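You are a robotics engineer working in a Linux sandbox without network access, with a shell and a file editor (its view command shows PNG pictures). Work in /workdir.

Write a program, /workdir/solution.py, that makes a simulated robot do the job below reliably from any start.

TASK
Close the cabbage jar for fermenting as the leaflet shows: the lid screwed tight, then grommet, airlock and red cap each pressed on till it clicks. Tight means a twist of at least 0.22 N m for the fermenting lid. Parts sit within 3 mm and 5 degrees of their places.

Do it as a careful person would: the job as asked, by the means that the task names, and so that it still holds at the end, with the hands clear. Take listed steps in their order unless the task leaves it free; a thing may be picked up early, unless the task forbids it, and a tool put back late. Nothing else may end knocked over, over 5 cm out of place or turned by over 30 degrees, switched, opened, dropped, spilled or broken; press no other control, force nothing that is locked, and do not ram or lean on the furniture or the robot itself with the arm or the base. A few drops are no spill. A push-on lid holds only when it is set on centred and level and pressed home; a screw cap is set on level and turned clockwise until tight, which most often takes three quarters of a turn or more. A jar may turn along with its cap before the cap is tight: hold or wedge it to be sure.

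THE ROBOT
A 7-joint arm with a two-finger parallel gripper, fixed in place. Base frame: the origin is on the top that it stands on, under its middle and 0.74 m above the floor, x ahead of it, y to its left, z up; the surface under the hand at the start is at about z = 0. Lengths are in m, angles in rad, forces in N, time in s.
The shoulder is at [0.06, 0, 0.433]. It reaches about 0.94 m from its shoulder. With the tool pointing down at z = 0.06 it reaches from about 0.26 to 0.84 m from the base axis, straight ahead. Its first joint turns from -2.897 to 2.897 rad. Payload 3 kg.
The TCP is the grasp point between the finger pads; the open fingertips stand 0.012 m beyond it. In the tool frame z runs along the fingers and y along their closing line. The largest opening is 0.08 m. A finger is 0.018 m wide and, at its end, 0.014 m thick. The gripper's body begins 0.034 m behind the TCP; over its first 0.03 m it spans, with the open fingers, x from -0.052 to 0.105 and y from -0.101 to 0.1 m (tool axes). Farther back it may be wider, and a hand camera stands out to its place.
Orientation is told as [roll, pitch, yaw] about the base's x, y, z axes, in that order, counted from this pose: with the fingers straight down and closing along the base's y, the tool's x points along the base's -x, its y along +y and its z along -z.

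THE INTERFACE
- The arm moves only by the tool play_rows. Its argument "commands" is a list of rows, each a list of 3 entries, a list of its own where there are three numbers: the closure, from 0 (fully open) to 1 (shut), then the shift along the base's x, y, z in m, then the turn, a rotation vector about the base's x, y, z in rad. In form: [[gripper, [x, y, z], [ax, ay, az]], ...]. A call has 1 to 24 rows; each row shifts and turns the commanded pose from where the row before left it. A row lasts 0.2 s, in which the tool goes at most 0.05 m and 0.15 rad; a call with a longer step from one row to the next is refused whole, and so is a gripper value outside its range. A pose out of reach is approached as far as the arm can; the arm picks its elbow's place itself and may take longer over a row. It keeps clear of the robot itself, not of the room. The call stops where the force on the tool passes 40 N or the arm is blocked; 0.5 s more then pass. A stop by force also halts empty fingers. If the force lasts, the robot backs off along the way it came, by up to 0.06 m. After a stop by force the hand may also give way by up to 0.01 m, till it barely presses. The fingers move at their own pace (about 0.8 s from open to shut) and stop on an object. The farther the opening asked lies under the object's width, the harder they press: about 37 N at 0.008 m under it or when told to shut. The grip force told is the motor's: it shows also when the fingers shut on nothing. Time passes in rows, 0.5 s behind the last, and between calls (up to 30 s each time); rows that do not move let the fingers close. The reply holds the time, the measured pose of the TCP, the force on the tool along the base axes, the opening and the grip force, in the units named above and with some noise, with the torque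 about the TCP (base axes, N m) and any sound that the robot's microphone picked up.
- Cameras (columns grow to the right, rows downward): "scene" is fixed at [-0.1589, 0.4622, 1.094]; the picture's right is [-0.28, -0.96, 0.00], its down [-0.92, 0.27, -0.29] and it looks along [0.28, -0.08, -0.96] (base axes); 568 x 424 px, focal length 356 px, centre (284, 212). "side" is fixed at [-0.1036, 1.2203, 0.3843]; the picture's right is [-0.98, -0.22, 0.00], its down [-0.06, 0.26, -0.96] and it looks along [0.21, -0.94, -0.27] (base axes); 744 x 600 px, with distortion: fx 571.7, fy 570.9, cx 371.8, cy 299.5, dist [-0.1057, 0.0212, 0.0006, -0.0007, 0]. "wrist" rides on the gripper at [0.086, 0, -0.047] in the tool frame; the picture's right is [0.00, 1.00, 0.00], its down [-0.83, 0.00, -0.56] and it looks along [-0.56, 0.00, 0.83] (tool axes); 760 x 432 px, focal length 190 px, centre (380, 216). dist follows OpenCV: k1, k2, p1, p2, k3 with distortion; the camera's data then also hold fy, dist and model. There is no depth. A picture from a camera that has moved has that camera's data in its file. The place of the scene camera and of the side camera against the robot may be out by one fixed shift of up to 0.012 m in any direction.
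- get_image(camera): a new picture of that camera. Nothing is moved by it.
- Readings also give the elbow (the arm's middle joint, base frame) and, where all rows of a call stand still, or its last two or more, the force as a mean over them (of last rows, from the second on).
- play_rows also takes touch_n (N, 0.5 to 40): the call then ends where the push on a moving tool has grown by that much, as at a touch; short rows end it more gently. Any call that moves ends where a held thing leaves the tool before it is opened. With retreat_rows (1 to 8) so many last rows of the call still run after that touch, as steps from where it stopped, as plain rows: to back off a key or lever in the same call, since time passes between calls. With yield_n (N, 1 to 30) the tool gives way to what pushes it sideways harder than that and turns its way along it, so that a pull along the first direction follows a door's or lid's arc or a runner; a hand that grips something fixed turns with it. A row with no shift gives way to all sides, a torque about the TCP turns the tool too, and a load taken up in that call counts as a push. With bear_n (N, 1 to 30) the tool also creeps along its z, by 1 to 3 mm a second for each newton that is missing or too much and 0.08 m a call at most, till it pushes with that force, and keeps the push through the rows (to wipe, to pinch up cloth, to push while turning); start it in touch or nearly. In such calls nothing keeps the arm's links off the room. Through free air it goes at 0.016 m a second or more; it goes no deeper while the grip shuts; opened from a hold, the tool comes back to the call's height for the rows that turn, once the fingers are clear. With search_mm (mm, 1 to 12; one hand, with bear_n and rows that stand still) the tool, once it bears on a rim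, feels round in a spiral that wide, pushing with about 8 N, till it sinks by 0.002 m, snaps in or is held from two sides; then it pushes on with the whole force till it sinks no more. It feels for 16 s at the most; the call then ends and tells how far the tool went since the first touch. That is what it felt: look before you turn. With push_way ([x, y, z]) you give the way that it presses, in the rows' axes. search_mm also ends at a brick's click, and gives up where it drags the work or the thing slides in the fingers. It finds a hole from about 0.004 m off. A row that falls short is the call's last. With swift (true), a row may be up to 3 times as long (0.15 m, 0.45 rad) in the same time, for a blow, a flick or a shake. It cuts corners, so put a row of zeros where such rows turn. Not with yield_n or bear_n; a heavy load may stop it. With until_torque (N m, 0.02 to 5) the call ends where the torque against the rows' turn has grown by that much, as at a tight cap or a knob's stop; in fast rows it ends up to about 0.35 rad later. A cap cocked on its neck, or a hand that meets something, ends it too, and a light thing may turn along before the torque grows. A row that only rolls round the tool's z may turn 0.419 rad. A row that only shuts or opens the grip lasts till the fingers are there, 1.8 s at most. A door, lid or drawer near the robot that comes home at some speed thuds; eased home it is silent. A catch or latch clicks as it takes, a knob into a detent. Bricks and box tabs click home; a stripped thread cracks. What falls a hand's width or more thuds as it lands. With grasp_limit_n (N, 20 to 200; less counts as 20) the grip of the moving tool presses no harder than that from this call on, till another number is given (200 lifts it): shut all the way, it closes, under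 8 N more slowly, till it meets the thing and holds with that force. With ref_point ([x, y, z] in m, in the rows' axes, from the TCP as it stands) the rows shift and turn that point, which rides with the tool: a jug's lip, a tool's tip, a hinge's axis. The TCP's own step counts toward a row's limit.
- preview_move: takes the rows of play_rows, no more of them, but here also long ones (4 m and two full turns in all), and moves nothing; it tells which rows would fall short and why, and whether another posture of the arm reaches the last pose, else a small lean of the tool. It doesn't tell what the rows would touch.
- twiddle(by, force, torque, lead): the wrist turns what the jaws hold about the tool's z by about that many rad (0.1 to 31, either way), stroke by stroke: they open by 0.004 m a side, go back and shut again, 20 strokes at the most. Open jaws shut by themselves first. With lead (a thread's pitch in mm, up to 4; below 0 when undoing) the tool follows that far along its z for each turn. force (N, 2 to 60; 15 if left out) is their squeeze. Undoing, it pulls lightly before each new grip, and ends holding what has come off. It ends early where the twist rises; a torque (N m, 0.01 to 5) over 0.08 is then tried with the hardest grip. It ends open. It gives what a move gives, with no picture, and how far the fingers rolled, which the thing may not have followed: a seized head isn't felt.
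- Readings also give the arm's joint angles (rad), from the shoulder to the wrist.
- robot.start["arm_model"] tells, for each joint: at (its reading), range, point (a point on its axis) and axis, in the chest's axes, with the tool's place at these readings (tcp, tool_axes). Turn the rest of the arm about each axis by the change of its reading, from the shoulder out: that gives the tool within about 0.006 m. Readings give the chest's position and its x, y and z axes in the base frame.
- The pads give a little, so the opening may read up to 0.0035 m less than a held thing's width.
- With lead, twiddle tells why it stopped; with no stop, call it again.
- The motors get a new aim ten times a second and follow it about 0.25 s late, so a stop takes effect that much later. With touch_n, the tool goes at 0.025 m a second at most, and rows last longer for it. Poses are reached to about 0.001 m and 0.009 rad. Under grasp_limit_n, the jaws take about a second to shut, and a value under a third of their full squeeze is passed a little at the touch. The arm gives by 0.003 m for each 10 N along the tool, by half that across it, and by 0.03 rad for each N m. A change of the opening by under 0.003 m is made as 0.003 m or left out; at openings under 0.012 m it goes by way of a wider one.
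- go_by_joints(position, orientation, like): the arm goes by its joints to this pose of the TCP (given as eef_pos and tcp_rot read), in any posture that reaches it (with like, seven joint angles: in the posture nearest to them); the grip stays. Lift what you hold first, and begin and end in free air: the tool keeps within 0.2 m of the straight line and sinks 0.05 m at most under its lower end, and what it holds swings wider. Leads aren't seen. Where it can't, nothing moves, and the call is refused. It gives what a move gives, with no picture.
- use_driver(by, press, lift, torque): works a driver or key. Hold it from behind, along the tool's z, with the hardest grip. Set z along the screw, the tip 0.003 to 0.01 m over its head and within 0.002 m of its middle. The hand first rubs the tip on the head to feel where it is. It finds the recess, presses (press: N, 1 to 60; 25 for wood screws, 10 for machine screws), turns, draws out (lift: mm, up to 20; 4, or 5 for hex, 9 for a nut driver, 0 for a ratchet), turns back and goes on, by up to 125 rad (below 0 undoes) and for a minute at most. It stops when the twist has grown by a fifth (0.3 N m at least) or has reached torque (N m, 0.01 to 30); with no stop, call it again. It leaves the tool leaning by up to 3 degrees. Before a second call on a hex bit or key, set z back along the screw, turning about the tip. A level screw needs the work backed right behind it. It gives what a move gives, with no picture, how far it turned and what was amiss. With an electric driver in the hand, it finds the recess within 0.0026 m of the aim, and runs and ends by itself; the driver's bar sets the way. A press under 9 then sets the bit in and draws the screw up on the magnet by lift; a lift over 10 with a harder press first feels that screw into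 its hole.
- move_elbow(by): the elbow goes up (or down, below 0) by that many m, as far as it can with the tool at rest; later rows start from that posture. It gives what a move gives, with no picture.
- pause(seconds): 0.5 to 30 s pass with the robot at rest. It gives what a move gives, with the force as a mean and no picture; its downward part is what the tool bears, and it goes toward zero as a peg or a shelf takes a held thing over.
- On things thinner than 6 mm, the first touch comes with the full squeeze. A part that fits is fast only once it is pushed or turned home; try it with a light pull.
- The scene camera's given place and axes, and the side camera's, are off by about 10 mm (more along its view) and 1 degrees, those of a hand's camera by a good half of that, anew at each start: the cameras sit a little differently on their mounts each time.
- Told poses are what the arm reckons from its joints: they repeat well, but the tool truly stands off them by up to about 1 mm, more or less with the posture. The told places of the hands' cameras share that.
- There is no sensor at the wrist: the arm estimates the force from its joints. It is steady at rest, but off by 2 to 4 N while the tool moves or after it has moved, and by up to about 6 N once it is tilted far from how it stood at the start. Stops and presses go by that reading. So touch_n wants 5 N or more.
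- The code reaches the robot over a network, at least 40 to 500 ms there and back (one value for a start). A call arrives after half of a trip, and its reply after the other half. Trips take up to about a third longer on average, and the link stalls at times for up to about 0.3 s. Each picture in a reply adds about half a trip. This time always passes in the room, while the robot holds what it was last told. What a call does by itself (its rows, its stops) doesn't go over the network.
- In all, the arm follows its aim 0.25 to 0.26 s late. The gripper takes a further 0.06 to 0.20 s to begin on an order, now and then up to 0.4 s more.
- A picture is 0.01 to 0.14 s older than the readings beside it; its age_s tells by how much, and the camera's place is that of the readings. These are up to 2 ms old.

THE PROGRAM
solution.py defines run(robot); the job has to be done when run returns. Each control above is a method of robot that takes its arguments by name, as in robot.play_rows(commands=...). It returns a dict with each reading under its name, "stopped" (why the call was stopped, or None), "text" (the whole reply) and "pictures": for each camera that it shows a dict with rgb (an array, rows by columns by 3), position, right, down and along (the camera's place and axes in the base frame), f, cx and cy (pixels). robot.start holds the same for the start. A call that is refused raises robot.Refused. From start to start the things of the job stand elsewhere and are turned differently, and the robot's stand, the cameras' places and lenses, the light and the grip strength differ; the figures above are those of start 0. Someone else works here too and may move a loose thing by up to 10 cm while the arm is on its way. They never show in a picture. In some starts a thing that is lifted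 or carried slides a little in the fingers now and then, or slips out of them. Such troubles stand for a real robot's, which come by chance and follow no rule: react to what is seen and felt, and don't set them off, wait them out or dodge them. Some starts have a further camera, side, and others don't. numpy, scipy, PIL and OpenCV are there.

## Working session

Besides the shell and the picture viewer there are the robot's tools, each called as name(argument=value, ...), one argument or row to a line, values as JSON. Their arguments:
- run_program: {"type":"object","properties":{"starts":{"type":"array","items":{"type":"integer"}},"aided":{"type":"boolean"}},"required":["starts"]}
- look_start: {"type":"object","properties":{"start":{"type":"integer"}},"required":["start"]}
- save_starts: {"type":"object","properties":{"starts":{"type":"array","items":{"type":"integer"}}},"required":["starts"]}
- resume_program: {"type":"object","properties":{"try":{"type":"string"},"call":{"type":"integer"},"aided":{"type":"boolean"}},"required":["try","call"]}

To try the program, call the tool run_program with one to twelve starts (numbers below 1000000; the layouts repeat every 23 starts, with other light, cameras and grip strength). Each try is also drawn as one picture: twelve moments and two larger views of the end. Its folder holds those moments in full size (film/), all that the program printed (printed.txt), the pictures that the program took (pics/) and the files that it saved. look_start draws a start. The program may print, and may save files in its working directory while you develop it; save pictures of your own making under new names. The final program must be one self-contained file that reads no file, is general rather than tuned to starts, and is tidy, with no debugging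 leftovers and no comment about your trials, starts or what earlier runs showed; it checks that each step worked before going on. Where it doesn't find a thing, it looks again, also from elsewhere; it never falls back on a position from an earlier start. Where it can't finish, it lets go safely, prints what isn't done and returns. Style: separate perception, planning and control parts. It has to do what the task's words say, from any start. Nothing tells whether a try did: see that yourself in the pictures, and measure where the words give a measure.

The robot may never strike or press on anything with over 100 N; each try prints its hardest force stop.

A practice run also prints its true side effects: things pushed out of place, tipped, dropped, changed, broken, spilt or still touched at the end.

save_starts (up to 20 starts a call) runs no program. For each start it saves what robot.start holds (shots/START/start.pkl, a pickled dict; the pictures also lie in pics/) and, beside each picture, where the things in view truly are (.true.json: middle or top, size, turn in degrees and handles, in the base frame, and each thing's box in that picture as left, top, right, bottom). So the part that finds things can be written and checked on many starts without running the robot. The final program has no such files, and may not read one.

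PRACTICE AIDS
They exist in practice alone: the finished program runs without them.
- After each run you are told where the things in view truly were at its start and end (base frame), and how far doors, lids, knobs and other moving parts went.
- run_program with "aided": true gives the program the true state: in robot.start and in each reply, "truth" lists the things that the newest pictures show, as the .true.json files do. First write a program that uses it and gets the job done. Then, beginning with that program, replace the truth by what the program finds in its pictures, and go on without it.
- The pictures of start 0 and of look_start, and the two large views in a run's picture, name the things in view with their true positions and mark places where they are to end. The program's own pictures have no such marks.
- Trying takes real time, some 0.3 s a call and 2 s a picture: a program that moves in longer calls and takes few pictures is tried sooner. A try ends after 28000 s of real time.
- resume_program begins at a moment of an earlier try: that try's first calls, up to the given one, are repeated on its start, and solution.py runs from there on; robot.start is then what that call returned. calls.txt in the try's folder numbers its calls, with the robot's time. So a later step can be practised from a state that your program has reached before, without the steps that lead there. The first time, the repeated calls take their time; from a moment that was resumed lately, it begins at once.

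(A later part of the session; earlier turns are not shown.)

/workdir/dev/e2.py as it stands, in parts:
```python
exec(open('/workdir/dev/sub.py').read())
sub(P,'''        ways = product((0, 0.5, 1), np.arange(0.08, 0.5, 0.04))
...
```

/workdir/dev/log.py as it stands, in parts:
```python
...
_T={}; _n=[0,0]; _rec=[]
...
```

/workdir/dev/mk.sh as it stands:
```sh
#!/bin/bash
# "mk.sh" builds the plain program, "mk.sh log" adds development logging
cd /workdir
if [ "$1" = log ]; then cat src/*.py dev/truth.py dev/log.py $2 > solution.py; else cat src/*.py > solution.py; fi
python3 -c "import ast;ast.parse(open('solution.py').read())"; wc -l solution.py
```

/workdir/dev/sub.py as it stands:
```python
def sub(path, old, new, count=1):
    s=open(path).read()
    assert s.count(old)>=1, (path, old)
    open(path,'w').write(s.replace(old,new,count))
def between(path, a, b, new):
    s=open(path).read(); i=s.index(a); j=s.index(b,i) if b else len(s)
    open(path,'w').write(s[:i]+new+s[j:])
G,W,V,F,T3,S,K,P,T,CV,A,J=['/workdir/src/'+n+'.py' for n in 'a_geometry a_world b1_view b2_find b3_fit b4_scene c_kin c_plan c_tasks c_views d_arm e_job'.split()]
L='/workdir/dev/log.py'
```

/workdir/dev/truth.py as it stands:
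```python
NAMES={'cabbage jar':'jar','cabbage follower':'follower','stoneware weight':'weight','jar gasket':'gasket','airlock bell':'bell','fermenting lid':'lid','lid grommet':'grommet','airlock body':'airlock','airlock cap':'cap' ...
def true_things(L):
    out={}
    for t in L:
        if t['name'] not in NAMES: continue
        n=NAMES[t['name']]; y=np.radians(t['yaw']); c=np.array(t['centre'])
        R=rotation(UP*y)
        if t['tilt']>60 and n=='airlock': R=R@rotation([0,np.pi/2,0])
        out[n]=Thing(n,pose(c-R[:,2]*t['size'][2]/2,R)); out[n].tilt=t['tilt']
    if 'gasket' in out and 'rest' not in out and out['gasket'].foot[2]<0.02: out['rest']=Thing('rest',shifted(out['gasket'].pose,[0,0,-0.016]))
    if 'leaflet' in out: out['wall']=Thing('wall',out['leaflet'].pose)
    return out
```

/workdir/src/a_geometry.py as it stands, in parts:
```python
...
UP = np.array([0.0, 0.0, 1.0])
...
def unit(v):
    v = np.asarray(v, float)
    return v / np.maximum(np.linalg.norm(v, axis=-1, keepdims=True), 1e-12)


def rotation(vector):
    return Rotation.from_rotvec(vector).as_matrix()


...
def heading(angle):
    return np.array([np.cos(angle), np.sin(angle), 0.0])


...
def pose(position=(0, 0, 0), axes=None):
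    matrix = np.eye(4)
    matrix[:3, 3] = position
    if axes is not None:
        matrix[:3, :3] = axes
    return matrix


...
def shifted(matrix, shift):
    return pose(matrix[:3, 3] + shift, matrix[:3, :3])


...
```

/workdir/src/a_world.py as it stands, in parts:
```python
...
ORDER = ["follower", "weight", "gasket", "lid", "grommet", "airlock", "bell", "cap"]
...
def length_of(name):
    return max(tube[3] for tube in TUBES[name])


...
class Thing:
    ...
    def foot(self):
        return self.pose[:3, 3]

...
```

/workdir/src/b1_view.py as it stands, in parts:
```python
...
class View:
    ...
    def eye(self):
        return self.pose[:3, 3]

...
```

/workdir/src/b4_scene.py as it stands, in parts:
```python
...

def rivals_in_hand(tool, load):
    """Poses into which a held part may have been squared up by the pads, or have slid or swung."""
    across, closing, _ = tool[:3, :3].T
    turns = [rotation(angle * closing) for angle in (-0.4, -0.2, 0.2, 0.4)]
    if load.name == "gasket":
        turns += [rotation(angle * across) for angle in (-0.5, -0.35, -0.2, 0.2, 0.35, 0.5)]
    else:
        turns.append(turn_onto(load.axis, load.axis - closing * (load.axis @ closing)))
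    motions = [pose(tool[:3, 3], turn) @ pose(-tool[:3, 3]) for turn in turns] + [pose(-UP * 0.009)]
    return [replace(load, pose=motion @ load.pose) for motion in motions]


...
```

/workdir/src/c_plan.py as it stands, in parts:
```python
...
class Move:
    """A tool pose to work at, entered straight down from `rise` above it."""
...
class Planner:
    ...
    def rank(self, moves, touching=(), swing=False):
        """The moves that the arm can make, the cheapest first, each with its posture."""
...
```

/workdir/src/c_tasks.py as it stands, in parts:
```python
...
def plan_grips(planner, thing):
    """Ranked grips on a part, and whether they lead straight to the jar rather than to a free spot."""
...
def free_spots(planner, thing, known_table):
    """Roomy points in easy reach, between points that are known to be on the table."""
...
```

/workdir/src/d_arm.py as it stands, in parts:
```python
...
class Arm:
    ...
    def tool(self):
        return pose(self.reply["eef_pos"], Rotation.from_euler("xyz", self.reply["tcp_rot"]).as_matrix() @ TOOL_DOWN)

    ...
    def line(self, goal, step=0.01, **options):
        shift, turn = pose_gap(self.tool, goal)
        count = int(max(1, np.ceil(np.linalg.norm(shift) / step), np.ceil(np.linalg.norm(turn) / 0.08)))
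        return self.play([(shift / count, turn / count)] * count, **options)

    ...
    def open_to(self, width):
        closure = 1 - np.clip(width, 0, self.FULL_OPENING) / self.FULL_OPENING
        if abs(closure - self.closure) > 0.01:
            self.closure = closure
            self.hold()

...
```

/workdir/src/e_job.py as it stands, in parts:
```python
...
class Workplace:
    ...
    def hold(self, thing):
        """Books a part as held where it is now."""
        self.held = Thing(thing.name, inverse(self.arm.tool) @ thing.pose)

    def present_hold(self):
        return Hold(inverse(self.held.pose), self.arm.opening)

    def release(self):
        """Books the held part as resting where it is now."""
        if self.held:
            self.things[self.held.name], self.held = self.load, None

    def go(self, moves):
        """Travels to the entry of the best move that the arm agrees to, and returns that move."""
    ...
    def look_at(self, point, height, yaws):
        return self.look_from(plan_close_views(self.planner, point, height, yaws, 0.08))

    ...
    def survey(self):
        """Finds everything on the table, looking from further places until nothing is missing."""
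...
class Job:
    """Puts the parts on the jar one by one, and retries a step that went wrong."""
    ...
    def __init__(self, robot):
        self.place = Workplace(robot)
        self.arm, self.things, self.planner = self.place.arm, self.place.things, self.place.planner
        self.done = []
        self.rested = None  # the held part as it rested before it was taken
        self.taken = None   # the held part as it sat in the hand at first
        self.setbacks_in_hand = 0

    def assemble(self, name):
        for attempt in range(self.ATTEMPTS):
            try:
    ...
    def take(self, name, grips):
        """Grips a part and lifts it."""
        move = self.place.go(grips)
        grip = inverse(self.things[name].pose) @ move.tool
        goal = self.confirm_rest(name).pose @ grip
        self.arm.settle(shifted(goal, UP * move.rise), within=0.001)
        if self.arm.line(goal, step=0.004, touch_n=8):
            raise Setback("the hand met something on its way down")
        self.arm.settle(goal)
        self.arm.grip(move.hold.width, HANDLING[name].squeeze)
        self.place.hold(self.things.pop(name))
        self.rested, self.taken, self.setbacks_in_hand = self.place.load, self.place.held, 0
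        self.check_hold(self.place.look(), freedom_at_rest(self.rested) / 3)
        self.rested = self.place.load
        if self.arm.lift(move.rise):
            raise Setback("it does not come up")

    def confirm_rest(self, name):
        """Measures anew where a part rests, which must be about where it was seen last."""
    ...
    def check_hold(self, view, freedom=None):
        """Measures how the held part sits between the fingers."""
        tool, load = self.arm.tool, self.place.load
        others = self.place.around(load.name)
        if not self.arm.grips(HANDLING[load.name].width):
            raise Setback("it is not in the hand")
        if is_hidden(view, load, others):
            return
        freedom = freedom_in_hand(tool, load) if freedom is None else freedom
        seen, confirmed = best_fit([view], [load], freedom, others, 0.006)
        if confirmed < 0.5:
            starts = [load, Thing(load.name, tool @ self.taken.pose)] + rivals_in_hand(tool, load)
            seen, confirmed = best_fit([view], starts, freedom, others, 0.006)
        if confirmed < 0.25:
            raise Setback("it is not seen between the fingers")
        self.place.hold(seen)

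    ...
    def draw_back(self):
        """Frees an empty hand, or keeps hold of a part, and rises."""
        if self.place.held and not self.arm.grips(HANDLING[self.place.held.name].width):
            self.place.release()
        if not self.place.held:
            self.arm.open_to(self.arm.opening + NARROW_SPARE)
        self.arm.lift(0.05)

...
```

```bash
cd /workdir; cat > /tmp/e6.py <<'EOF'
exec(open('/workdir/dev/sub.py').read())
sub(S,'''def rivals_in_hand(tool, load):''','''def as_gripped(load, tool, opening):
    """A held part as it looks: the jaws make the rubber grommet narrower along their closing line."""
    closing = unit(tool[:3, 1] @ load.pose[:3, :3] * (1, 1, 0))
    narrowing = max(1 - opening / 0.0235, 0) if load.name == "grommet" else 0
    return replace(load, squash=np.eye(3) - narrowing * np.outer(closing, closing))


def rivals_in_hand(tool, load):''')
sub(J,'''        tool, load = self.arm.tool, self.place.load
        others''','''        tool = self.arm.tool
        load = as_gripped(self.place.load, tool, self.arm.opening)
        others''')
sub(J,'Thing(load.name, tool @ self.taken.pose)]','replace(load, pose=tool @ self.taken.pose)]')
sub(J,'''        goal = self.confirm_rest(name).pose @ grip
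''','''        goal = self.confirm_rest(name).pose @ grip @ pose([0, -np.median(self.pad_offsets), 0])
''')
sub(J,'''        self.rested = self.place.load
        if self.arm.lift''','''        self.rested = self.place.load
        if name in ("follower", "weight", "lid"):
            self.pad_offsets.append(self.place.held.foot[1])
        if self.arm.lift''')
sub(J,'''        self.setbacks_in_hand = 0

    def assemble''','''        self.setbacks_in_hand = 0
        self.pad_offsets = [0.0]  # where along the closing line hard parts were seen to be centred

    def assemble''')
EOF
python3 /tmp/e6.py; ls runs | wc -l; grep -l "left the tool\|thud" runs/*/printed.txt | while read f; do echo $f; grep -B3 -A1 "left the tool\|thud" $f | grep "take \|set_on\|left the\|thud\|set_down\|slipped" | cut -c1-130 | head -5; done
```

```text
95
runs/025_start21/printed.txt
   stop t 567.1 [0.3702, 0.0119, 0.0685] [-1.6, 0.2, -0.9] stopped in row 7: the held thing left the tool; the commanded pose is 
runs/026_start2/printed.txt
   stop t 197.3 [0.5194, 0.1003, 0.0484] [-0.5, 0.7, -0.4] stopped in row 5: the held thing left the tool; the commanded pose is 
weight: it has slipped out of the fingers; looking again
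runs/026_start21/printed.txt
set_on_jar gasket t 246.0 [0.2783 0.743  0.094 ]
   HEARD thud t 247.5
   stop t 247.5 [0.2779, 0.7433, 0.1604] [-1.5, -0.3, -0.4] the held thing left the tool; the commanded pose is now the measured o
gasket: it has slipped out of the fingers; looking again
runs/029_start10/printed.txt
   stop t 159.3 [0.1755, -0.2122, 0.05] [-1.2, -0.1, 1.0] stopped in row 4: the held thing left the tool; the commanded pose is 
weight: it has slipped out of the fingers; looking again
set_on_jar weight t 261.1 [0.4205 0.1978 0.0995]
   HEARD thud t 262.9
   stop t 262.9 [0.4264, 0.2012, 0.2036] [-0.4, -0.5, 0.6] the held thing left the tool; the commanded pose is now the measured o
runs/029_start2/printed.txt
   stop t 82.0 [0.5789, 0.1262, 0.0839] [0.2, -0.2, 1.0] stopped in row 10: the held thing left the tool; the commanded pose is
follower: it has slipped out of the fingers; looking again
   stop t 678.4 [0.8239, -0.2989, 0.0578] [0.7, 0.9, 1.5] stopped in row 9: the held thing left the tool; the commanded pose is 
airlock: it has slipped out of the fingers; looking again
   HEARD thud t 727.0
runs/029_start6/printed.txt
set_on_jar grommet t 414.6 [0.2752 0.5641 0.0915]
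   stop t 415.9 [0.2784, 0.5723, 0.169] [-0.5, 4.7, 6.1] the held thing left the tool; the commanded pose is now the measured o
grommet: it has slipped out of the fingers; looking again
   HEARD thud t 416.9
runs/029_start8/printed.txt
   stop t 300.6 [0.3768, 0.0345, 0.0592] [0.2, 1.9, -0.9] stopped in row 5: the held thing left the tool; the commanded pose is 
lid: it has slipped out of the fingers; looking again
set_on_jar lid t 777.4 [0.3182 0.216  0.2432]
   stop t 779.3 [0.3156, 0.2104, 0.2107] [0.4, 0.9, -0.4] stopped in row 1: the held thing left the tool; the commanded pose is 
lid: it has slipped out of the fingers; looking again
runs/029_start9/printed.txt
take grommet t 445.5 [ 0.4483 -0.1425  0.1815]
   stop t 449.1 [0.4737, -0.1318, 0.1956] [-2.5, -0.6, 0.2] the held thing left the tool; the commanded pose is now the measured o
grommet: it has slipped out of the fingers; looking again
set_down t 499.8 [ 0.3381 -0.1275  0.0943]
   HEARD thud t 505.3
runs/046_start13/printed.txt
   stop t 287.5 [0.3758, -0.2186, 0.0788] [0.8, 0.2, 1.7] stopped in row 9: the held thing left the tool; the commanded pose is 
lid: it has slipped out of the fingers
runs/048_start19/printed.txt
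   stop t 96.1 [0.1172, 0.2804, 0.1006] [0.0, -0.3, -1.1] stopped in row 14: the held thing left the tool; the commanded pose is
follower: it has slipped out of the fingers
set_on_jar grommet t 499.2 [ 0.4844 -0.0276  0.0919]
   HEARD thud t 502.3 [0.448, 0.1545, 0.1865] [-1.4, 0.3, -1.3]
   stop t 502.3 [0.448, 0.1545, 0.1865] [-1.4, 0.3, -1.3] the held thing left the tool; the commanded pose is now the measured o
runs/048_start22/printed.txt
take grommet t 452.4 [0.3171 0.4112 0.201 ]
   stop t 485.3 [0.2949, -0.0286, 0.0241] [0.1, -0.1, 0.5] stopped in row 1: the held thing left the tool; the commanded pose is 
grommet: it has slipped out of the fingers
take grommet t 512.5 [ 0.4125 -0.0413  0.2196]
   stop t 535.0 [0.2954, -0.0295, 0.0243] [-1.7, -0.2, 1.0] stopped in row 1: the held thing left the tool; the commanded pose is 
```

```bash
cd /workdir; cat > dev/probe_drop.py <<'EOF'
def run(robot):
    job=Job(robot); job.place.survey(); arm=job.arm; rng=np.random.default_rng(int(abs(robot.start['eef_pos'][0])*1e4))
    for name in ('cap','bell','grommet','grommet','airlock','gasket','follower','cap','grommet','bell'):
        try:
            if name not in job.things: continue
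            grips,direct=plan_grips(job.planner,job.things[name]); job.take(name,grips)
            spots=free_spots(job.planner,job.rested,job.place.known_table); spot=spots[rng.integers(min(3,len(spots)))]
            h=rng.uniform(0.12,0.22); hold=job.place.present_hold(); L=job.rested
            base=shifted(L.pose,-L.middle*(1,1,0)+UP*h)
            mv=[Move((pose(spot,rotation(UP*a))@base)@hold.tool,0.08,0.0) for a in np.radians(np.arange(0,360,20))]
            job.place.go(job.planner.rank(mv,[name]))
            d=heading(rng.uniform(0,6.28))*0.02+UP*0.015
            c0=arm.closure; c1=1-min(arm.opening+0.012,0.08)/0.08
            rows=[[float(c),list(map(float,d*k)),[0,0,0]] for c,k in ((c1,0.5),(c1,1),(c1,1),(c1,1))]
            arm.closure=c1; job.place.release(); arm.reply=robot.play_rows(commands=rows); print('heard',arm.reply.get('heard'))
            job.things.pop(name)
            job.place.look_at(spot,0.3,(0,))
            u=_T.get(name); print('DROP',name,'h %.2f'%h,u and (np.round(np.array(u['centre'])-spot,3),u['tilt']))
            if u and u['tilt']<20: job.things[name]=Thing(name,pose([*u['centre'][:2],max(0,u['centre'][2]-u['size'][2]/2)]))
        except Setback as e:
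            print('DROP setback',name,e); job.draw_back(); job.things.pop(name,None); job.place.held=None
    print(' '*1900+'.')
EOF
dev/mk.sh log dev/probe_drop.py
```

```text
1914 solution.py
```

run_program(
  starts=[1,3,4,7,12,14],
  aided=true,
)

```text
start 1: the program ran to its end; ended at 424 s after 266 calls; force stops 0; side effects: none; picture: runs/051_start1/film.png
truly, at the start (base frame, m): cabbage jar middle [0.384, 0.254, 0.075], turned 30.0 degrees; cabbage follower middle [0.68, 0.282, 0.023], turned -153.0 degrees; stoneware weight middle [0.711, 0.521, 0.014], turned -83.0 degrees; jar gasket middle [0.768, 0.095, 0.018], turned -128.0 degrees; airlock bell middle [0.329, -0.219, 0.018], turned -61.0 degrees; fermenting lid middle [0.497, -0.05, 0.019], turned -173.0 degrees; lid grommet middle [0.3, -0.158, 0.009], turned 38.0 degrees; airlock body middle [0.575, 0.158, 0.018], turned -15.0 degrees; airlock cap middle [0.427, -0.173, 0.006], turned -139.0 degrees; sauerkraut leaflet middle [0.516, -0.338, 0.133], turned -137.0 degrees; airlock block middle [0.318, 0.021, 0.012], turned -135.0 degrees
truly, at the end (base frame, m): cabbage jar middle [0.384, 0.254, 0.075], turned 30.0 degrees; cabbage follower middle [0.688, 0.309, 0.023], turned 167.0 degrees; stoneware weight middle [0.711, 0.521, 0.014], turned -83.0 degrees; jar gasket middle [0.549, 0.207, 0.002], turned -146.0 degrees; airlock bell middle [0.482, 0.102, 0.018], turned -82.0 degrees; fermenting lid middle [0.496, -0.051, 0.019], turned -173.0 degrees; lid grommet middle [0.602, 0.084, 0.009], turned 22.0 degrees; airlock body middle [0.522, -0.016, 0.041], turned 139.0 degrees; airlock cap middle [0.414, -0.191, 0.006], turned 144.0 degrees; airlock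 block middle [0.318, 0.021, 0.012], turned -135.0 degrees; gasket rest middle [0.768, 0.095, 0.008], turned -128.0 degrees
0.006]), 0)
take grommet t 345.6 [ 0.4198 -0.2002  0.2998]
  pic 36 fit grommet 1 conf 0.72 moved [0.9 1.  0. ] err [ 0.9  1.  -0.1] tilt 0/0 w 0.0449
  pic 37 fit grommet 1 conf 0.72 moved [ 1.2 -0.8  0. ] err [ 1.1  0.2 -0.1] tilt 0/0 w 0.0176
heard thud
DROP grommet h 0.14 (array([0.002, 0.004, 0.009]), 0)
take bell t 382.4 [0.6    0.0796 0.3001]
  pic 39 fit bell 1 conf 0.87 moved [ 0.6 -0.   0. ] err [ 0.6 -0.  -0.5] tilt 0/0 w 0.0409
  pic 40 fit bell 1 conf 0.73 moved [ 0.4 -0.1  0. ] err [ 1.   0.8 -0.5] tilt 0/0 w 0.0199
heard thud
DROP bell h 0.16 (array([0.002, 0.002, 0.018]), 0)
                                                                                                                                                                                                                                                                                                                                                                                                                                                                                                                                                                                                                                                                                                                                                                                                                                                                                                                                                                                                                                                                                                                                                                                                                                                                                                                                                                                                                                                                                                                                                                                                                                                                                                                                              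                                                                                                                                                                                                                              .

start 3: the program ran to its end; ended at 430 s after 269 calls; force stops 0; side effects: none; picture: runs/051_start3/film.png
truly, at the start (base frame, m): cabbage jar middle [0.681, 0.118, 0.075], turned -72.0 degrees; cabbage follower middle [0.537, 0.405, 0.023], turned 116.0 degrees; stoneware weight middle [0.715, 0.531, 0.014], turned 38.0 degrees; jar gasket middle [0.774, 0.381, 0.018], turned -140.0 degrees; airlock bell middle [0.459, 0.191, 0.018], turned -114.0 degrees; fermenting lid middle [0.49, 0.021, 0.019], turned -134.0 degrees; lid grommet middle [0.446, 0.319, 0.009], turned -89.0 degrees; airlock body middle [0.195, 0.122, 0.018], turned -79.0 degrees; airlock cap middle [0.358, -0.115, 0.006], turned 122.0 degrees; airlock block middle [0.318, 0.092, 0.012], turned -135.0 degrees; sauerkraut leaflet middle [0.503, -0.266, 0.133], turned -138.0 degrees
truly, at the end (base frame, m): cabbage jar middle [0.681, 0.118, 0.075], turned -72.0 degrees; cabbage follower middle [0.434, 0.363, 0.041], turned -91.0 degrees; stoneware weight middle [0.715, 0.531, 0.014], turned 38.0 degrees; jar gasket middle [0.334, -0.056, 0.002], turned 4.0 degrees; airlock bell middle [0.457, 0.232, 0.018], turned -111.0 degrees; fermenting lid middle [0.49, 0.021, 0.019], turned -134.0 degrees; lid grommet middle [0.454, 0.356, 0.032], turned 86.0 degrees; airlock body middle [0.434, 0.292, 0.018], turned -149.0 degrees; airlock cap middle [0.523, 0.377, 0.006], turned -19.0 degrees; airlock block middle [0.318, 0.092, 0.012], turned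 -135.0 degrees
]), 0)
take grommet t 359.0 [0.5201 0.3803 0.3002]
  pic 36 fit grommet 1 conf 0.74 moved [-0.4 -0.9  0. ] err [-0.4 -0.9 -0.1] tilt 0/0 w 0.0447
  pic 37 fit grommet 1 conf 0.69 moved [-0.7 -0.1  0. ] err [-1.1 -1.1 -0.1] tilt 0/0 w 0.0188
heard thud
DROP grommet h 0.20 (array([0.034, 0.056, 0.032]), 159)
take bell t 392.9 [0.4196 0.3001 0.2992]
  pic 39 fit bell 1 conf 0.87 moved [-0.3 -0.7  0. ] err [-0.3 -0.7 -0.5] tilt 0/0 w 0.0410
  pic 40 fit bell 1 conf 0.70 moved [-0.   0.1  0. ] err [-0.4  0.3 -0.6] tilt 0/0 w 0.0196
heard thud
DROP bell h 0.13 (array([-0.003, -0.008,  0.018]), 0)
                                                                                                                                                                                                                                                                                                                                                                                                                                                                                                                                                                                                                                                                                                                                                                                                                                                                                                                                                                                                                                                                                                                                                                                                                                                                                                                                                                                                                                                                                                                                                                                                                                                                                                                                                                                                                                                          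                                                                                                                  .

start 4: the program ran to its end; ended at 248 s after 135 calls; force stops 0; side effects: none; picture: runs/051_start4/film.png
truly, at the start (base frame, m): cabbage jar middle [0.424, 0.144, 0.075], turned 98.0 degrees; cabbage follower middle [0.197, 0.18, 0.023], turned -114.0 degrees; stoneware weight middle [0.251, 0.387, 0.014], turned -7.0 degrees; jar gasket middle [0.473, 0.382, 0.018], turned -70.0 degrees; airlock bell middle [0.223, -0.32, 0.018], turned 30.0 degrees; fermenting lid middle [0.407, -0.058, 0.019], turned 52.0 degrees; lid grommet middle [0.368, -0.192, 0.009], turned -51.0 degrees; airlock body middle [0.21, 0.044, 0.018], turned -62.0 degrees; airlock cap middle [0.286, -0.247, 0.006], turned 24.0 degrees; airlock block middle [0.26, -0.11, 0.012], turned -90.0 degrees; sauerkraut leaflet middle [0.644, -0.053, 0.133], turned -89.0 degrees
truly, at the end (base frame, m): cabbage jar middle [0.424, 0.144, 0.075], turned 98.0 degrees; cabbage follower middle [0.298, -0.259, 0.023], turned 167.0 degrees; stoneware weight middle [0.251, 0.387, 0.014], turned -7.0 degrees; jar gasket middle [0.472, 0.381, 0.018], turned -70.0 degrees; airlock bell middle [0.503, -0.157, 0.01], turned 27.0 degrees; fermenting lid middle [0.407, -0.058, 0.019], turned 52.0 degrees; lid grommet middle [0.331, -0.179, 0.009], turned -172.0 degrees; airlock body middle [0.651, 0.492, 0.018], turned 40.0 degrees; airlock cap middle [0.311, -0.174, 0.016], turned 32.0 degrees; airlock block middle [0.26, -0.11, 0.012], turned -90.0 degrees
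0.0343
   stop t 196.6 [0.5323, 0.4173, 0.0745] [-0.8, -0.1, 2.5] stopped in row 8: the force on the tool changed by as much as was aske
DROP setback gasket the hand met something on its way down
take follower t 200.8 [0.5314 0.4163 0.1238]
  pic 22 fit follower 1 conf 0.55 moved [-1.   0.3  0. ] err [-1.3 -0.  -0.5] tilt 0/0 w 0.0271
  pic 23 fit follower 1 conf 0.38 moved [-0.3  0.9  0. ] err [-0.5 -0.  -0.5] tilt 0/0 w 0.0152
  pic 23 fit follower 8 conf 0.38 moved [-0.3  0.9  0. ] err [-0.5 -0.  -0.5] tilt 0/0 w 0.0152
heard thud
DROP follower h 0.18 (array([-0.002,  0.001,  0.023]), 0)
                                                                                                                                                                                                                                                                                                                                                                                                                                                                                                                                                                                                                                                                                                                                                                                                                                                                                                                                                                                                                                                                                                                                                                                                                                                                                                                                                                                                                                                                                                                                                                                                                                                                                                                                                                                                                                                                          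                                                                                                  .

start 7: the program ran to its end; ended at 454 s after 262 calls; force stops 0; side effects: kraut bell is still touched; picture: runs/051_start7/film.png
truly, at the start (base frame, m): cabbage jar middle [0.425, 0.15, 0.075], turned -111.0 degrees; cabbage follower middle [0.224, 0.053, 0.023], turned 171.0 degrees; stoneware weight middle [0.029, 0.403, 0.014], turned -121.0 degrees; jar gasket middle [0.3, 0.406, 0.018], turned -29.0 degrees; airlock bell middle [0.442, -0.204, 0.018], turned -126.0 degrees; fermenting lid middle [0.575, 0.022, 0.019], turned -35.0 degrees; lid grommet middle [0.356, -0.083, 0.009], turned 0.0 degrees; airlock body middle [0.709, -0.207, 0.018], turned 122.0 degrees; airlock cap middle [0.665, -0.086, 0.006], turned -140.0 degrees; gasket rest middle [0.3, 0.406, 0.008], turned -29.0 degrees
truly, at the end (base frame, m): cabbage jar middle [0.425, 0.15, 0.075], turned -111.0 degrees; cabbage follower middle [0.444, 0.306, 0.023], turned -150.0 degrees; stoneware weight middle [0.029, 0.403, 0.014], turned -121.0 degrees; jar gasket middle [0.682, -0.166, 0.002], turned -132.0 degrees; airlock bell middle [0.269, 0.27, 0.138], turned -26.0 degrees; fermenting lid middle [0.575, 0.022, 0.019], turned -35.0 degrees; lid grommet middle [0.432, -0.204, 0.009], turned 128.0 degrees; airlock body middle [0.695, -0.14, 0.018], turned 79.0 degrees; airlock cap middle [0.135, 0.407, 0.006], turned -81.0 degrees; gasket rest middle [0.3, 0.406, 0.008], turned -29.0 degrees; enamel mug middle [0.318, 0.658, 0.04], turned -5.0 degrees
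1357]
   HEARD thud t 390.3 [0.1353, 0.4062, 0.1355] [0.6, 1.9, -2.1]
  pic 35 fit grommet 1 conf 0.71 moved [-0.5  1.5  0. ] err [-0.5  1.5 -0.1] tilt 0/0 w 0.0448
  pic 36 fit grommet 1 conf 0.64 moved [0.3 0.6 0. ] err [-1.2  1.  -0.1] tilt 0/0 w 0.0190
heard thud
DROP grommet h 0.17 (array([-0.008, -0.004,  0.009]), 0)
take bell t 426.8 [ 0.4402 -0.1998  0.2999]
  pic 38 fit bell 1 conf 0.84 moved [-0.2  0.   0. ] err [-0.2  0.  -0.5] tilt 0/0 w 0.0409
  pic 39 fit bell 1 conf 0.67 moved [-0.5  0.9  0. ] err [-0.7 -0.1 -0.5] tilt 0/0 w 0.0196
DROP setback bell the arm finds no way there
                                                                                                                                                                                                                                                                                                                                                                                                                                                                                                                                                                                                                                                                                                                                                                                                                                                                                                                                                                                                                                                                                                                                                                                                                                                                                                                                                                                                                                                                                                                                                                                                                                                                                                                                                                                                                                                                          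                                                                                                  .

start 12: the program ran to its end; ended at 392 s after 259 calls; force stops 0; side effects: none; picture: runs/051_start12/film.png
truly, at the start (base frame, m): cabbage jar middle [0.689, 0.12, 0.075], turned -54.0 degrees; cabbage follower middle [0.451, 0.361, 0.023], turned -131.0 degrees; stoneware weight middle [0.721, 0.53, 0.014], turned -68.0 degrees; jar gasket middle [0.818, 0.308, 0.018], turned -116.0 degrees; airlock bell middle [0.298, -0.02, 0.018], turned 155.0 degrees; fermenting lid middle [0.486, -0.069, 0.019], turned 130.0 degrees; lid grommet middle [0.615, -0.03, 0.009], turned 76.0 degrees; airlock body middle [0.489, 0.16, 0.018], turned -17.0 degrees; airlock cap middle [0.316, -0.166, 0.006], turned -107.0 degrees; airlock block middle [0.389, 0.021, 0.012], turned -135.0 degrees
truly, at the end (base frame, m): cabbage jar middle [0.689, 0.12, 0.075], turned -54.0 degrees; cabbage follower middle [0.48, 0.181, 0.023], turned 109.0 degrees; stoneware weight middle [0.721, 0.53, 0.014], turned -68.0 degrees; jar gasket middle [0.621, 0.374, 0.002], turned 22.0 degrees; airlock bell middle [0.358, -0.199, 0.018], turned 131.0 degrees; fermenting lid middle [0.486, -0.069, 0.019], turned 130.0 degrees; lid grommet middle [0.423, 0.281, 0.009], turned -142.0 degrees; airlock body middle [0.615, 0.388, 0.018], turned 136.0 degrees; airlock cap middle [0.494, 0.304, 0.006], turned -120.0 degrees; sauerkraut leaflet middle [0.534, -0.339, 0.133], turned -129.0 degrees; airlock block middle [0.389, 0.021, 0.012], turned -135.0 degrees
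,  0.006]), 0)
take grommet t 327.8 [0.5002 0.2997 0.3001]
  pic 36 fit grommet 1 conf 0.65 moved [0.  0.7 0. ] err [ 0.   0.7 -0.1] tilt 0/0 w 0.0448
  pic 37 fit grommet 1 conf 0.56 moved [-0.6  0.5  0. ] err [-0.6 -0.8 -0.1] tilt 0/0 w 0.0176
heard thud
DROP grommet h 0.21 (array([0.003, 0.001, 0.009]), 0)
take bell t 357.5 [0.4202 0.2799 0.3001]
  pic 39 fit bell 1 conf 0.79 moved [0.4 0.4 0. ] err [ 0.4  0.4 -0.5] tilt 0/0 w 0.0410
  pic 40 fit bell 1 conf 0.60 moved [-0.   1.1  0. ] err [-0.5  0.6 -0.6] tilt 0/0 w 0.0200
heard thud
DROP bell h 0.22 (array([-0.002,  0.001,  0.018]), 0)
                                                                                                                                                                                                                                                                                                                                                                                                                                                                                                                                                                                                                                                                                                                                                                                                                                                                                                                                                                                                                                                                                                                                                                                                                                                                                                                                                                                                                                                                                                                                                                                                                                                                                                                                                                                                                                                                          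                                                                                                  .

start 14: the program ran to its end; ended at 459 s after 261 calls; force stops 0; side effects: none; picture: runs/051_start14/film.png
truly, at the start (base frame, m): cabbage jar middle [0.528, -0.041, 0.075], turned 83.0 degrees; cabbage follower middle [0.391, 0.195, 0.023], turned -171.0 degrees; stoneware weight middle [0.529, 0.307, 0.014], turned 134.0 degrees; jar gasket middle [0.756, 0.052, 0.018], turned -105.0 degrees; airlock bell middle [0.298, -0.023, 0.018], turned 102.0 degrees; fermenting lid middle [0.425, -0.205, 0.019], turned -134.0 degrees; lid grommet middle [0.248, -0.336, 0.009], turned 69.0 degrees; airlock body middle [0.272, 0.076, 0.018], turned 152.0 degrees; airlock cap middle [0.246, -0.249, 0.006], turned 130.0 degrees; gasket rest middle [0.756, 0.052, 0.008], turned -105.0 degrees
truly, at the end (base frame, m): cabbage jar middle [0.528, -0.041, 0.075], turned 83.0 degrees; cabbage follower middle [0.459, 0.12, 0.023], turned 109.0 degrees; stoneware weight middle [0.529, 0.307, 0.014], turned 134.0 degrees; jar gasket middle [0.344, 0.033, 0.002], turned 114.0 degrees; airlock bell middle [0.458, 0.254, 0.018], turned 17.0 degrees; fermenting lid middle [0.425, -0.205, 0.019], turned -134.0 degrees; lid grommet middle [0.299, -0.344, 0.009], turned 152.0 degrees; airlock body middle [0.366, -0.322, 0.018], turned 39.0 degrees; airlock cap middle [0.604, 0.126, 0.006], turned 112.0 degrees
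06]), 0)
take grommet t 372.0 [0.6003 0.1399 0.3003]
  pic 36 fit grommet 1 conf 0.79 moved [ 0.6 -0.2  0. ] err [ 0.6 -0.2 -0.1] tilt 0/0 w 0.0448
  pic 37 fit grommet 1 conf 0.61 moved [0.6 0.  0. ] err [ 1.2 -0.1 -0.1] tilt 0/0 w 0.0188
heard thud
DROP grommet h 0.16 (array([-0.001, -0.004,  0.009]), 0)
take bell t 405.2 [ 0.3006 -0.34    0.3003]
  pic 39 fit bell 1 conf 0.83 moved [ 1.2 -0.2  0. ] err [ 1.2 -0.2 -0.5] tilt 0/0 w 0.0410
  pic 40 fit bell 1 conf 0.71 moved [0.8 0.5 0. ] err [ 1.   0.3 -0.5] tilt 0/0 w 0.0199
heard thud
DROP bell h 0.18 (array([-0.002,  0.014,  0.018]), 0)
                                                                                                                                                                                                                                                                                                                                                                                                                                                                                                                                                                                                                                                                                                                                                                                                                                                                                                                                                                                                                                                                                                                                                                                                                                                                                                                                                                                                                                                                                                                                                                                                                                                                                                                                                                                                                                                                          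                                                                                                  .
```

```bash
cd /workdir; for s in 1 3 4 7 12 14; do echo "-- $s"; grep -h "DROP" runs/051_start$s/printed.txt | sed 's/DROP //; s/array//' | tr '\n' ';' | cut -c1-900; echo; done; grep -h "fit grommet.*w 0.0[12]" runs/051*/printed.txt | cut -c1-120
```

```text
-- 1
cap h 0.14 (([0.003, 0.005, 0.006]), 0);bell h 0.16 (([0.01 , 0.004, 0.018]), 0);grommet h 0.20 (([0.004, 0.   , 0.009]), 0);grommet h 0.18 (([0.012, 0.   , 0.009]), 0);airlock h 0.20 (([-0.078, -0.096,  0.041]), 94);gasket h 0.16 (([-0.011,  0.007,  0.002]), 0);follower h 0.19 (([ 0.008, -0.011,  0.023]), 0);cap h 0.19 (([-0.006,  0.009,  0.006]), 0);grommet h 0.14 (([0.002, 0.004, 0.009]), 0);bell h 0.16 (([0.002, 0.002, 0.018]), 0);

-- 3
cap h 0.19 (([ 0.009, -0.004,  0.006]), 0);bell h 0.17 (([-0.009, -0.   ,  0.018]), 0);grommet h 0.14 (([-0.   ,  0.005,  0.009]), 0);grommet h 0.22 (([-0.   ,  0.   ,  0.009]), 0);airlock h 0.16 (([-0.007,  0.003,  0.018]), 90);gasket h 0.18 (([-0.006, -0.016,  0.002]), 0);follower h 0.14 (([-0.035,  0.016,  0.042]), 21);cap h 0.13 (([ 0.003, -0.003,  0.006]), 0);grommet h 0.20 (([0.034, 0.056, 0.032]), 159);bell h 0.13 (([-0.003, -0.008,  0.018]), 0);

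-- 4
cap h 0.19 (([-0.129,  0.006,  0.016]), 147);bell h 0.19 (([ 0.003, -0.017,  0.01 ]), 89);setback grommet it is not where it was;setback airlock it is not seen between the fingers;setback gasket the hand met something on its way down;follower h 0.18 (([-0.002,  0.001,  0.023]), 0);

-- 7
cap h 0.17 (([-0.004,  0.007,  0.006]), 0);bell h 0.19 (([-0.151, -0.051,  0.018]), 0);grommet h 0.17 (([0.013, 0.015, 0.009]), 0);grommet h 0.12 (([-0.01 , -0.001,  0.009]), 0);airlock h 0.19 (([ 0.034, -0.008,  0.018]), 90);gasket h 0.14 (([0.002, 0.034, 0.002]), 0);follower h 0.16 (([0.004, 0.006, 0.023]), 0);setback cap the arm finds no way there;grommet h 0.17 (([-0.008, -0.004,  0.009]), 0);setback bell the arm finds no way there;

-- 12
cap h 0.21 (([-0.005,  0.01 ,  0.006]), 0);bell h 0.14 (([-0.003,  0.006,  0.018]), 0);grommet h 0.17 (([-0.003,  0.002,  0.009]), 0);grommet h 0.19 (([-0.   , -0.001,  0.009]), 0);airlock h 0.18 (([-0.005,  0.008,  0.018]), 90);gasket h 0.16 (([ 0.001, -0.006,  0.002]), 0);follower h 0.20 (([-0.   ,  0.001,  0.023]), 0);cap h 0.19 (([-0.006,  0.004,  0.006]), 0);grommet h 0.21 (([0.003, 0.001, 0.009]), 0);bell h 0.22 (([-0.002,  0.001,  0.018]), 0);

-- 14
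cap h 0.20 (([0.012, 0.007, 0.006]), 0);bell h 0.16 (([-0.001, -0.007,  0.018]), 0);grommet h 0.14 (([ 0.007, -0.   ,  0.009]), 0);grommet h 0.15 (([-0.   , -0.001,  0.009]), 0);airlock h 0.16 (([-0.014,  0.018,  0.018]), 90);gasket h 0.13 (([ 0.004, -0.007,  0.002]), 0);follower h 0.13 (([-0.001,  0.   ,  0.023]), 0);cap h 0.16 (([ 0.004, -0.014,  0.006]), 0);grommet h 0.16 (([-0.001, -0.004,  0.009]), 0);bell h 0.18 (([-0.002,  0.014,  0.018]), 0);

  pic 19 fit grommet 1 conf 0.67 moved [0.  0.5 0. ] err [ 0.1 -0.6 -0.1] tilt 0/0 w 0.0174
  pic 22 fit grommet 1 conf 0.61 moved [-0.2 -0.2  0. ] err [ 0.3  0.8 -0.1] tilt 0/0 w 0.0189
  pic 37 fit grommet 1 conf 0.72 moved [ 1.2 -0.8  0. ] err [ 1.1  0.2 -0.1] tilt 0/0 w 0.0176
  pic 19 fit grommet 1 conf 0.50 moved [-1.1 -0.1  0. ] err [-0.1 -0.8 -0.1] tilt 0/0 w 0.0170
  pic 19 fit grommet 8 conf 0.50 moved [-1.1 -0.1  0. ] err [-0.1 -0.8 -0.1] tilt 0/0 w 0.0170
  pic 22 fit grommet 1 conf 0.59 moved [ 0.1 -1.2  0. ] err [ 0.1 -0.3 -0.1] tilt 0/0 w 0.0174
  pic 37 fit grommet 1 conf 0.56 moved [-0.6  0.5  0. ] err [-0.6 -0.8 -0.1] tilt 0/0 w 0.0176
  pic 19 fit grommet 1 conf 0.70 moved [1.5 0.1 0. ] err [ 0.6 -0.4 -0.1] tilt 0/0 w 0.0189
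  pic 22 fit grommet 1 conf 0.67 moved [0.4 0.1 0. ] err [ 0.7 -1.1 -0.1] tilt 0/0 w 0.0191
  pic 37 fit grommet 1 conf 0.61 moved [0.6 0.  0. ] err [ 1.2 -0.1 -0.1] tilt 0/0 w 0.0188
  pic 19 fit grommet 1 conf 0.67 moved [ 0.5 -0.3  0. ] err [-0.5 -0.4 -0.1] tilt 0/0 w 0.0192
  pic 22 fit grommet 1 conf 0.74 moved [-0.7  0.3  0. ] err [-0.  -0.7 -0.1] tilt 0/0 w 0.0188
  pic 37 fit grommet 1 conf 0.69 moved [-0.7 -0.1  0. ] err [-1.1 -1.1 -0.1] tilt 0/0 w 0.0188
  pic 19 fit grommet 1 conf 0.68 moved [-0.9  0.6  0. ] err [-1.8  0.8 -0.2] tilt 0/1 w 0.0188
  pic 22 fit grommet 1 conf 0.63 moved [-0.4 -0.   0. ] err [-1.2 -0.  -0.1] tilt 0/0 w 0.0190
  pic 36 fit grommet 1 conf 0.64 moved [0.3 0.6 0. ] err [-1.2  1.  -0.1] tilt 0/0 w 0.0190
```

```bash
cd /workdir; grep -A6 "take airlock" runs/051_start4/printed.txt | cut -c1-170; grep -B6 "setback cap" runs/051_start7/printed.txt | cut -c1-170
cat > dev/probe_drop.py <<'EOF'
def run(robot):
    job=Job(robot); job.place.survey(); arm=job.arm; rng=np.random.default_rng(int(abs(robot.start['eef_pos'][0])*1e4)); out=[]
    for name in ('grommet','follower','cap','bell','weight','grommet','airlock','gasket','lid'):
        try:
            if name not in job.things: continue
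            grips,direct=plan_grips(job.planner,job.things[name]); job.take(name,grips)
            big=name in ('follower','weight','gasket','lid')
            on=[t for n,t in job.things.items() if n in (('block','rest') if big else ('block','lid','rest')) and 0.33<np.hypot(*t.foot[:2])<0.72]
            if on and not(name=='grommet' and len(out)==0):
                spot=on[rng.integers(len(on))].foot*(1,1,0)+heading(rng.uniform(0,6.28))*rng.uniform(0.02,0.08 if big else 0.05)
            else: spot=free_spots(job.planner,job.rested,job.place.known_table)[0]
            h=rng.uniform(0.13,0.18); hold=job.place.present_hold(); L=job.rested
            base=pose(UP*h,rotation(arm.tool[:3,1]*rng.uniform(0.3,0.7)*rng.choice([-1,1])*(0.3 if big else 1)))@shifted(L.pose,-L.middle)
            mv=[Move((pose(spot,rotation(UP*a))@base)@hold.tool,0.08,0.0) for a in np.radians(np.arange(0,360,20))]
            job.place.go(job.planner.rank(mv,[name]))
            job.place.release(); arm.open_to(arm.opening+0.02); arm.hold(5); job.things.pop(name)
            V=job.place.look_at(spot,0.22,(-80,0,80))
            u=_T.get(name); print('DROP',name,u and (np.round(np.array(u['centre'])-spot,3),u['tilt']))
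            out.append(dict(name=name,views=[v.n for v in V],near=spot,truth=u,things={k:t.pose for k,t in job.things.items()}))
            _pickle.dump(out,open('drops.pkl','wb'))
            for n in ORDER:
                u=_T.get(n)
                if u and u['tilt']<3 and n!='gasket' and u['centre'][2]-u['size'][2]/2<0.002: job.things[n]=Thing(n,pose([*u['centre'][:2],0]))
            if name not in job.things and _T.get(name): job.things[name]=Thing(name,pose(np.array(_T[name]['centre'])-UP*length_of(name)/2),0.01); job.things[name+'_']=job.things.pop(name)
        except Setback as e:
            print('DROP setback',name,e); job.draw_back(); job.things.pop(name,None)
            if job.place.held: job.place.held=None; arm.open_to(0.08)
    print(' '*1900+'.')
EOF
dev/mk.sh log dev/probe_drop.py
```

```text
take airlock t 155.7 [ 0.3681 -0.1909  0.1405]
  pic 19 fit airlock 2 conf 0.78 moved [-0.3  0.6  0. ] err [-0.1  0.3 -0.2] tilt 90/90 w 0.0635
  pic 20 fit airlock 1 conf 0.07 moved [-1.8 -1.6  0. ] err [16.1  1.7 -0.2] tilt 90/90 w 0.0345
  pic 20 fit airlock 8 conf 0.21 moved [-8.6 -8.3  0. ] err [ 9.3 -5.  -0.2] tilt 90/90 w 0.0345
DROP setback airlock it is not seen between the fingers
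take gasket t 181.8 [0.2254 0.0195 0.0731]
  pic 21 fit gasket 1 conf 0.63 moved [0.5 0.4 0. ] err [-0.1  0.5  0.3] tilt 0/0 w 0.0343
  pic 31 fit follower 1 conf 0.66 moved [0.2 1.  0. ] err [-1.6  0.5 -0.5] tilt 0/0 w 0.0151
heard thud
DROP follower h 0.16 (array([0.004, 0.006, 0.023]), 0)
take cap t 357.4 [0.4403 0.2995 0.2998]
  pic 33 fit cap 1 conf 0.79 moved [-0.8 -0.1  0. ] err [-0.8 -0.1  0. ] tilt 0/0 w 0.0616
  pic 34 fit cap 1 conf 0.87 moved [-0.2  0.1  0. ] err [-0.1 -0.   0. ] tilt 0/0 w 0.0409
DROP setback cap the arm finds no way there
1920 solution.py
```

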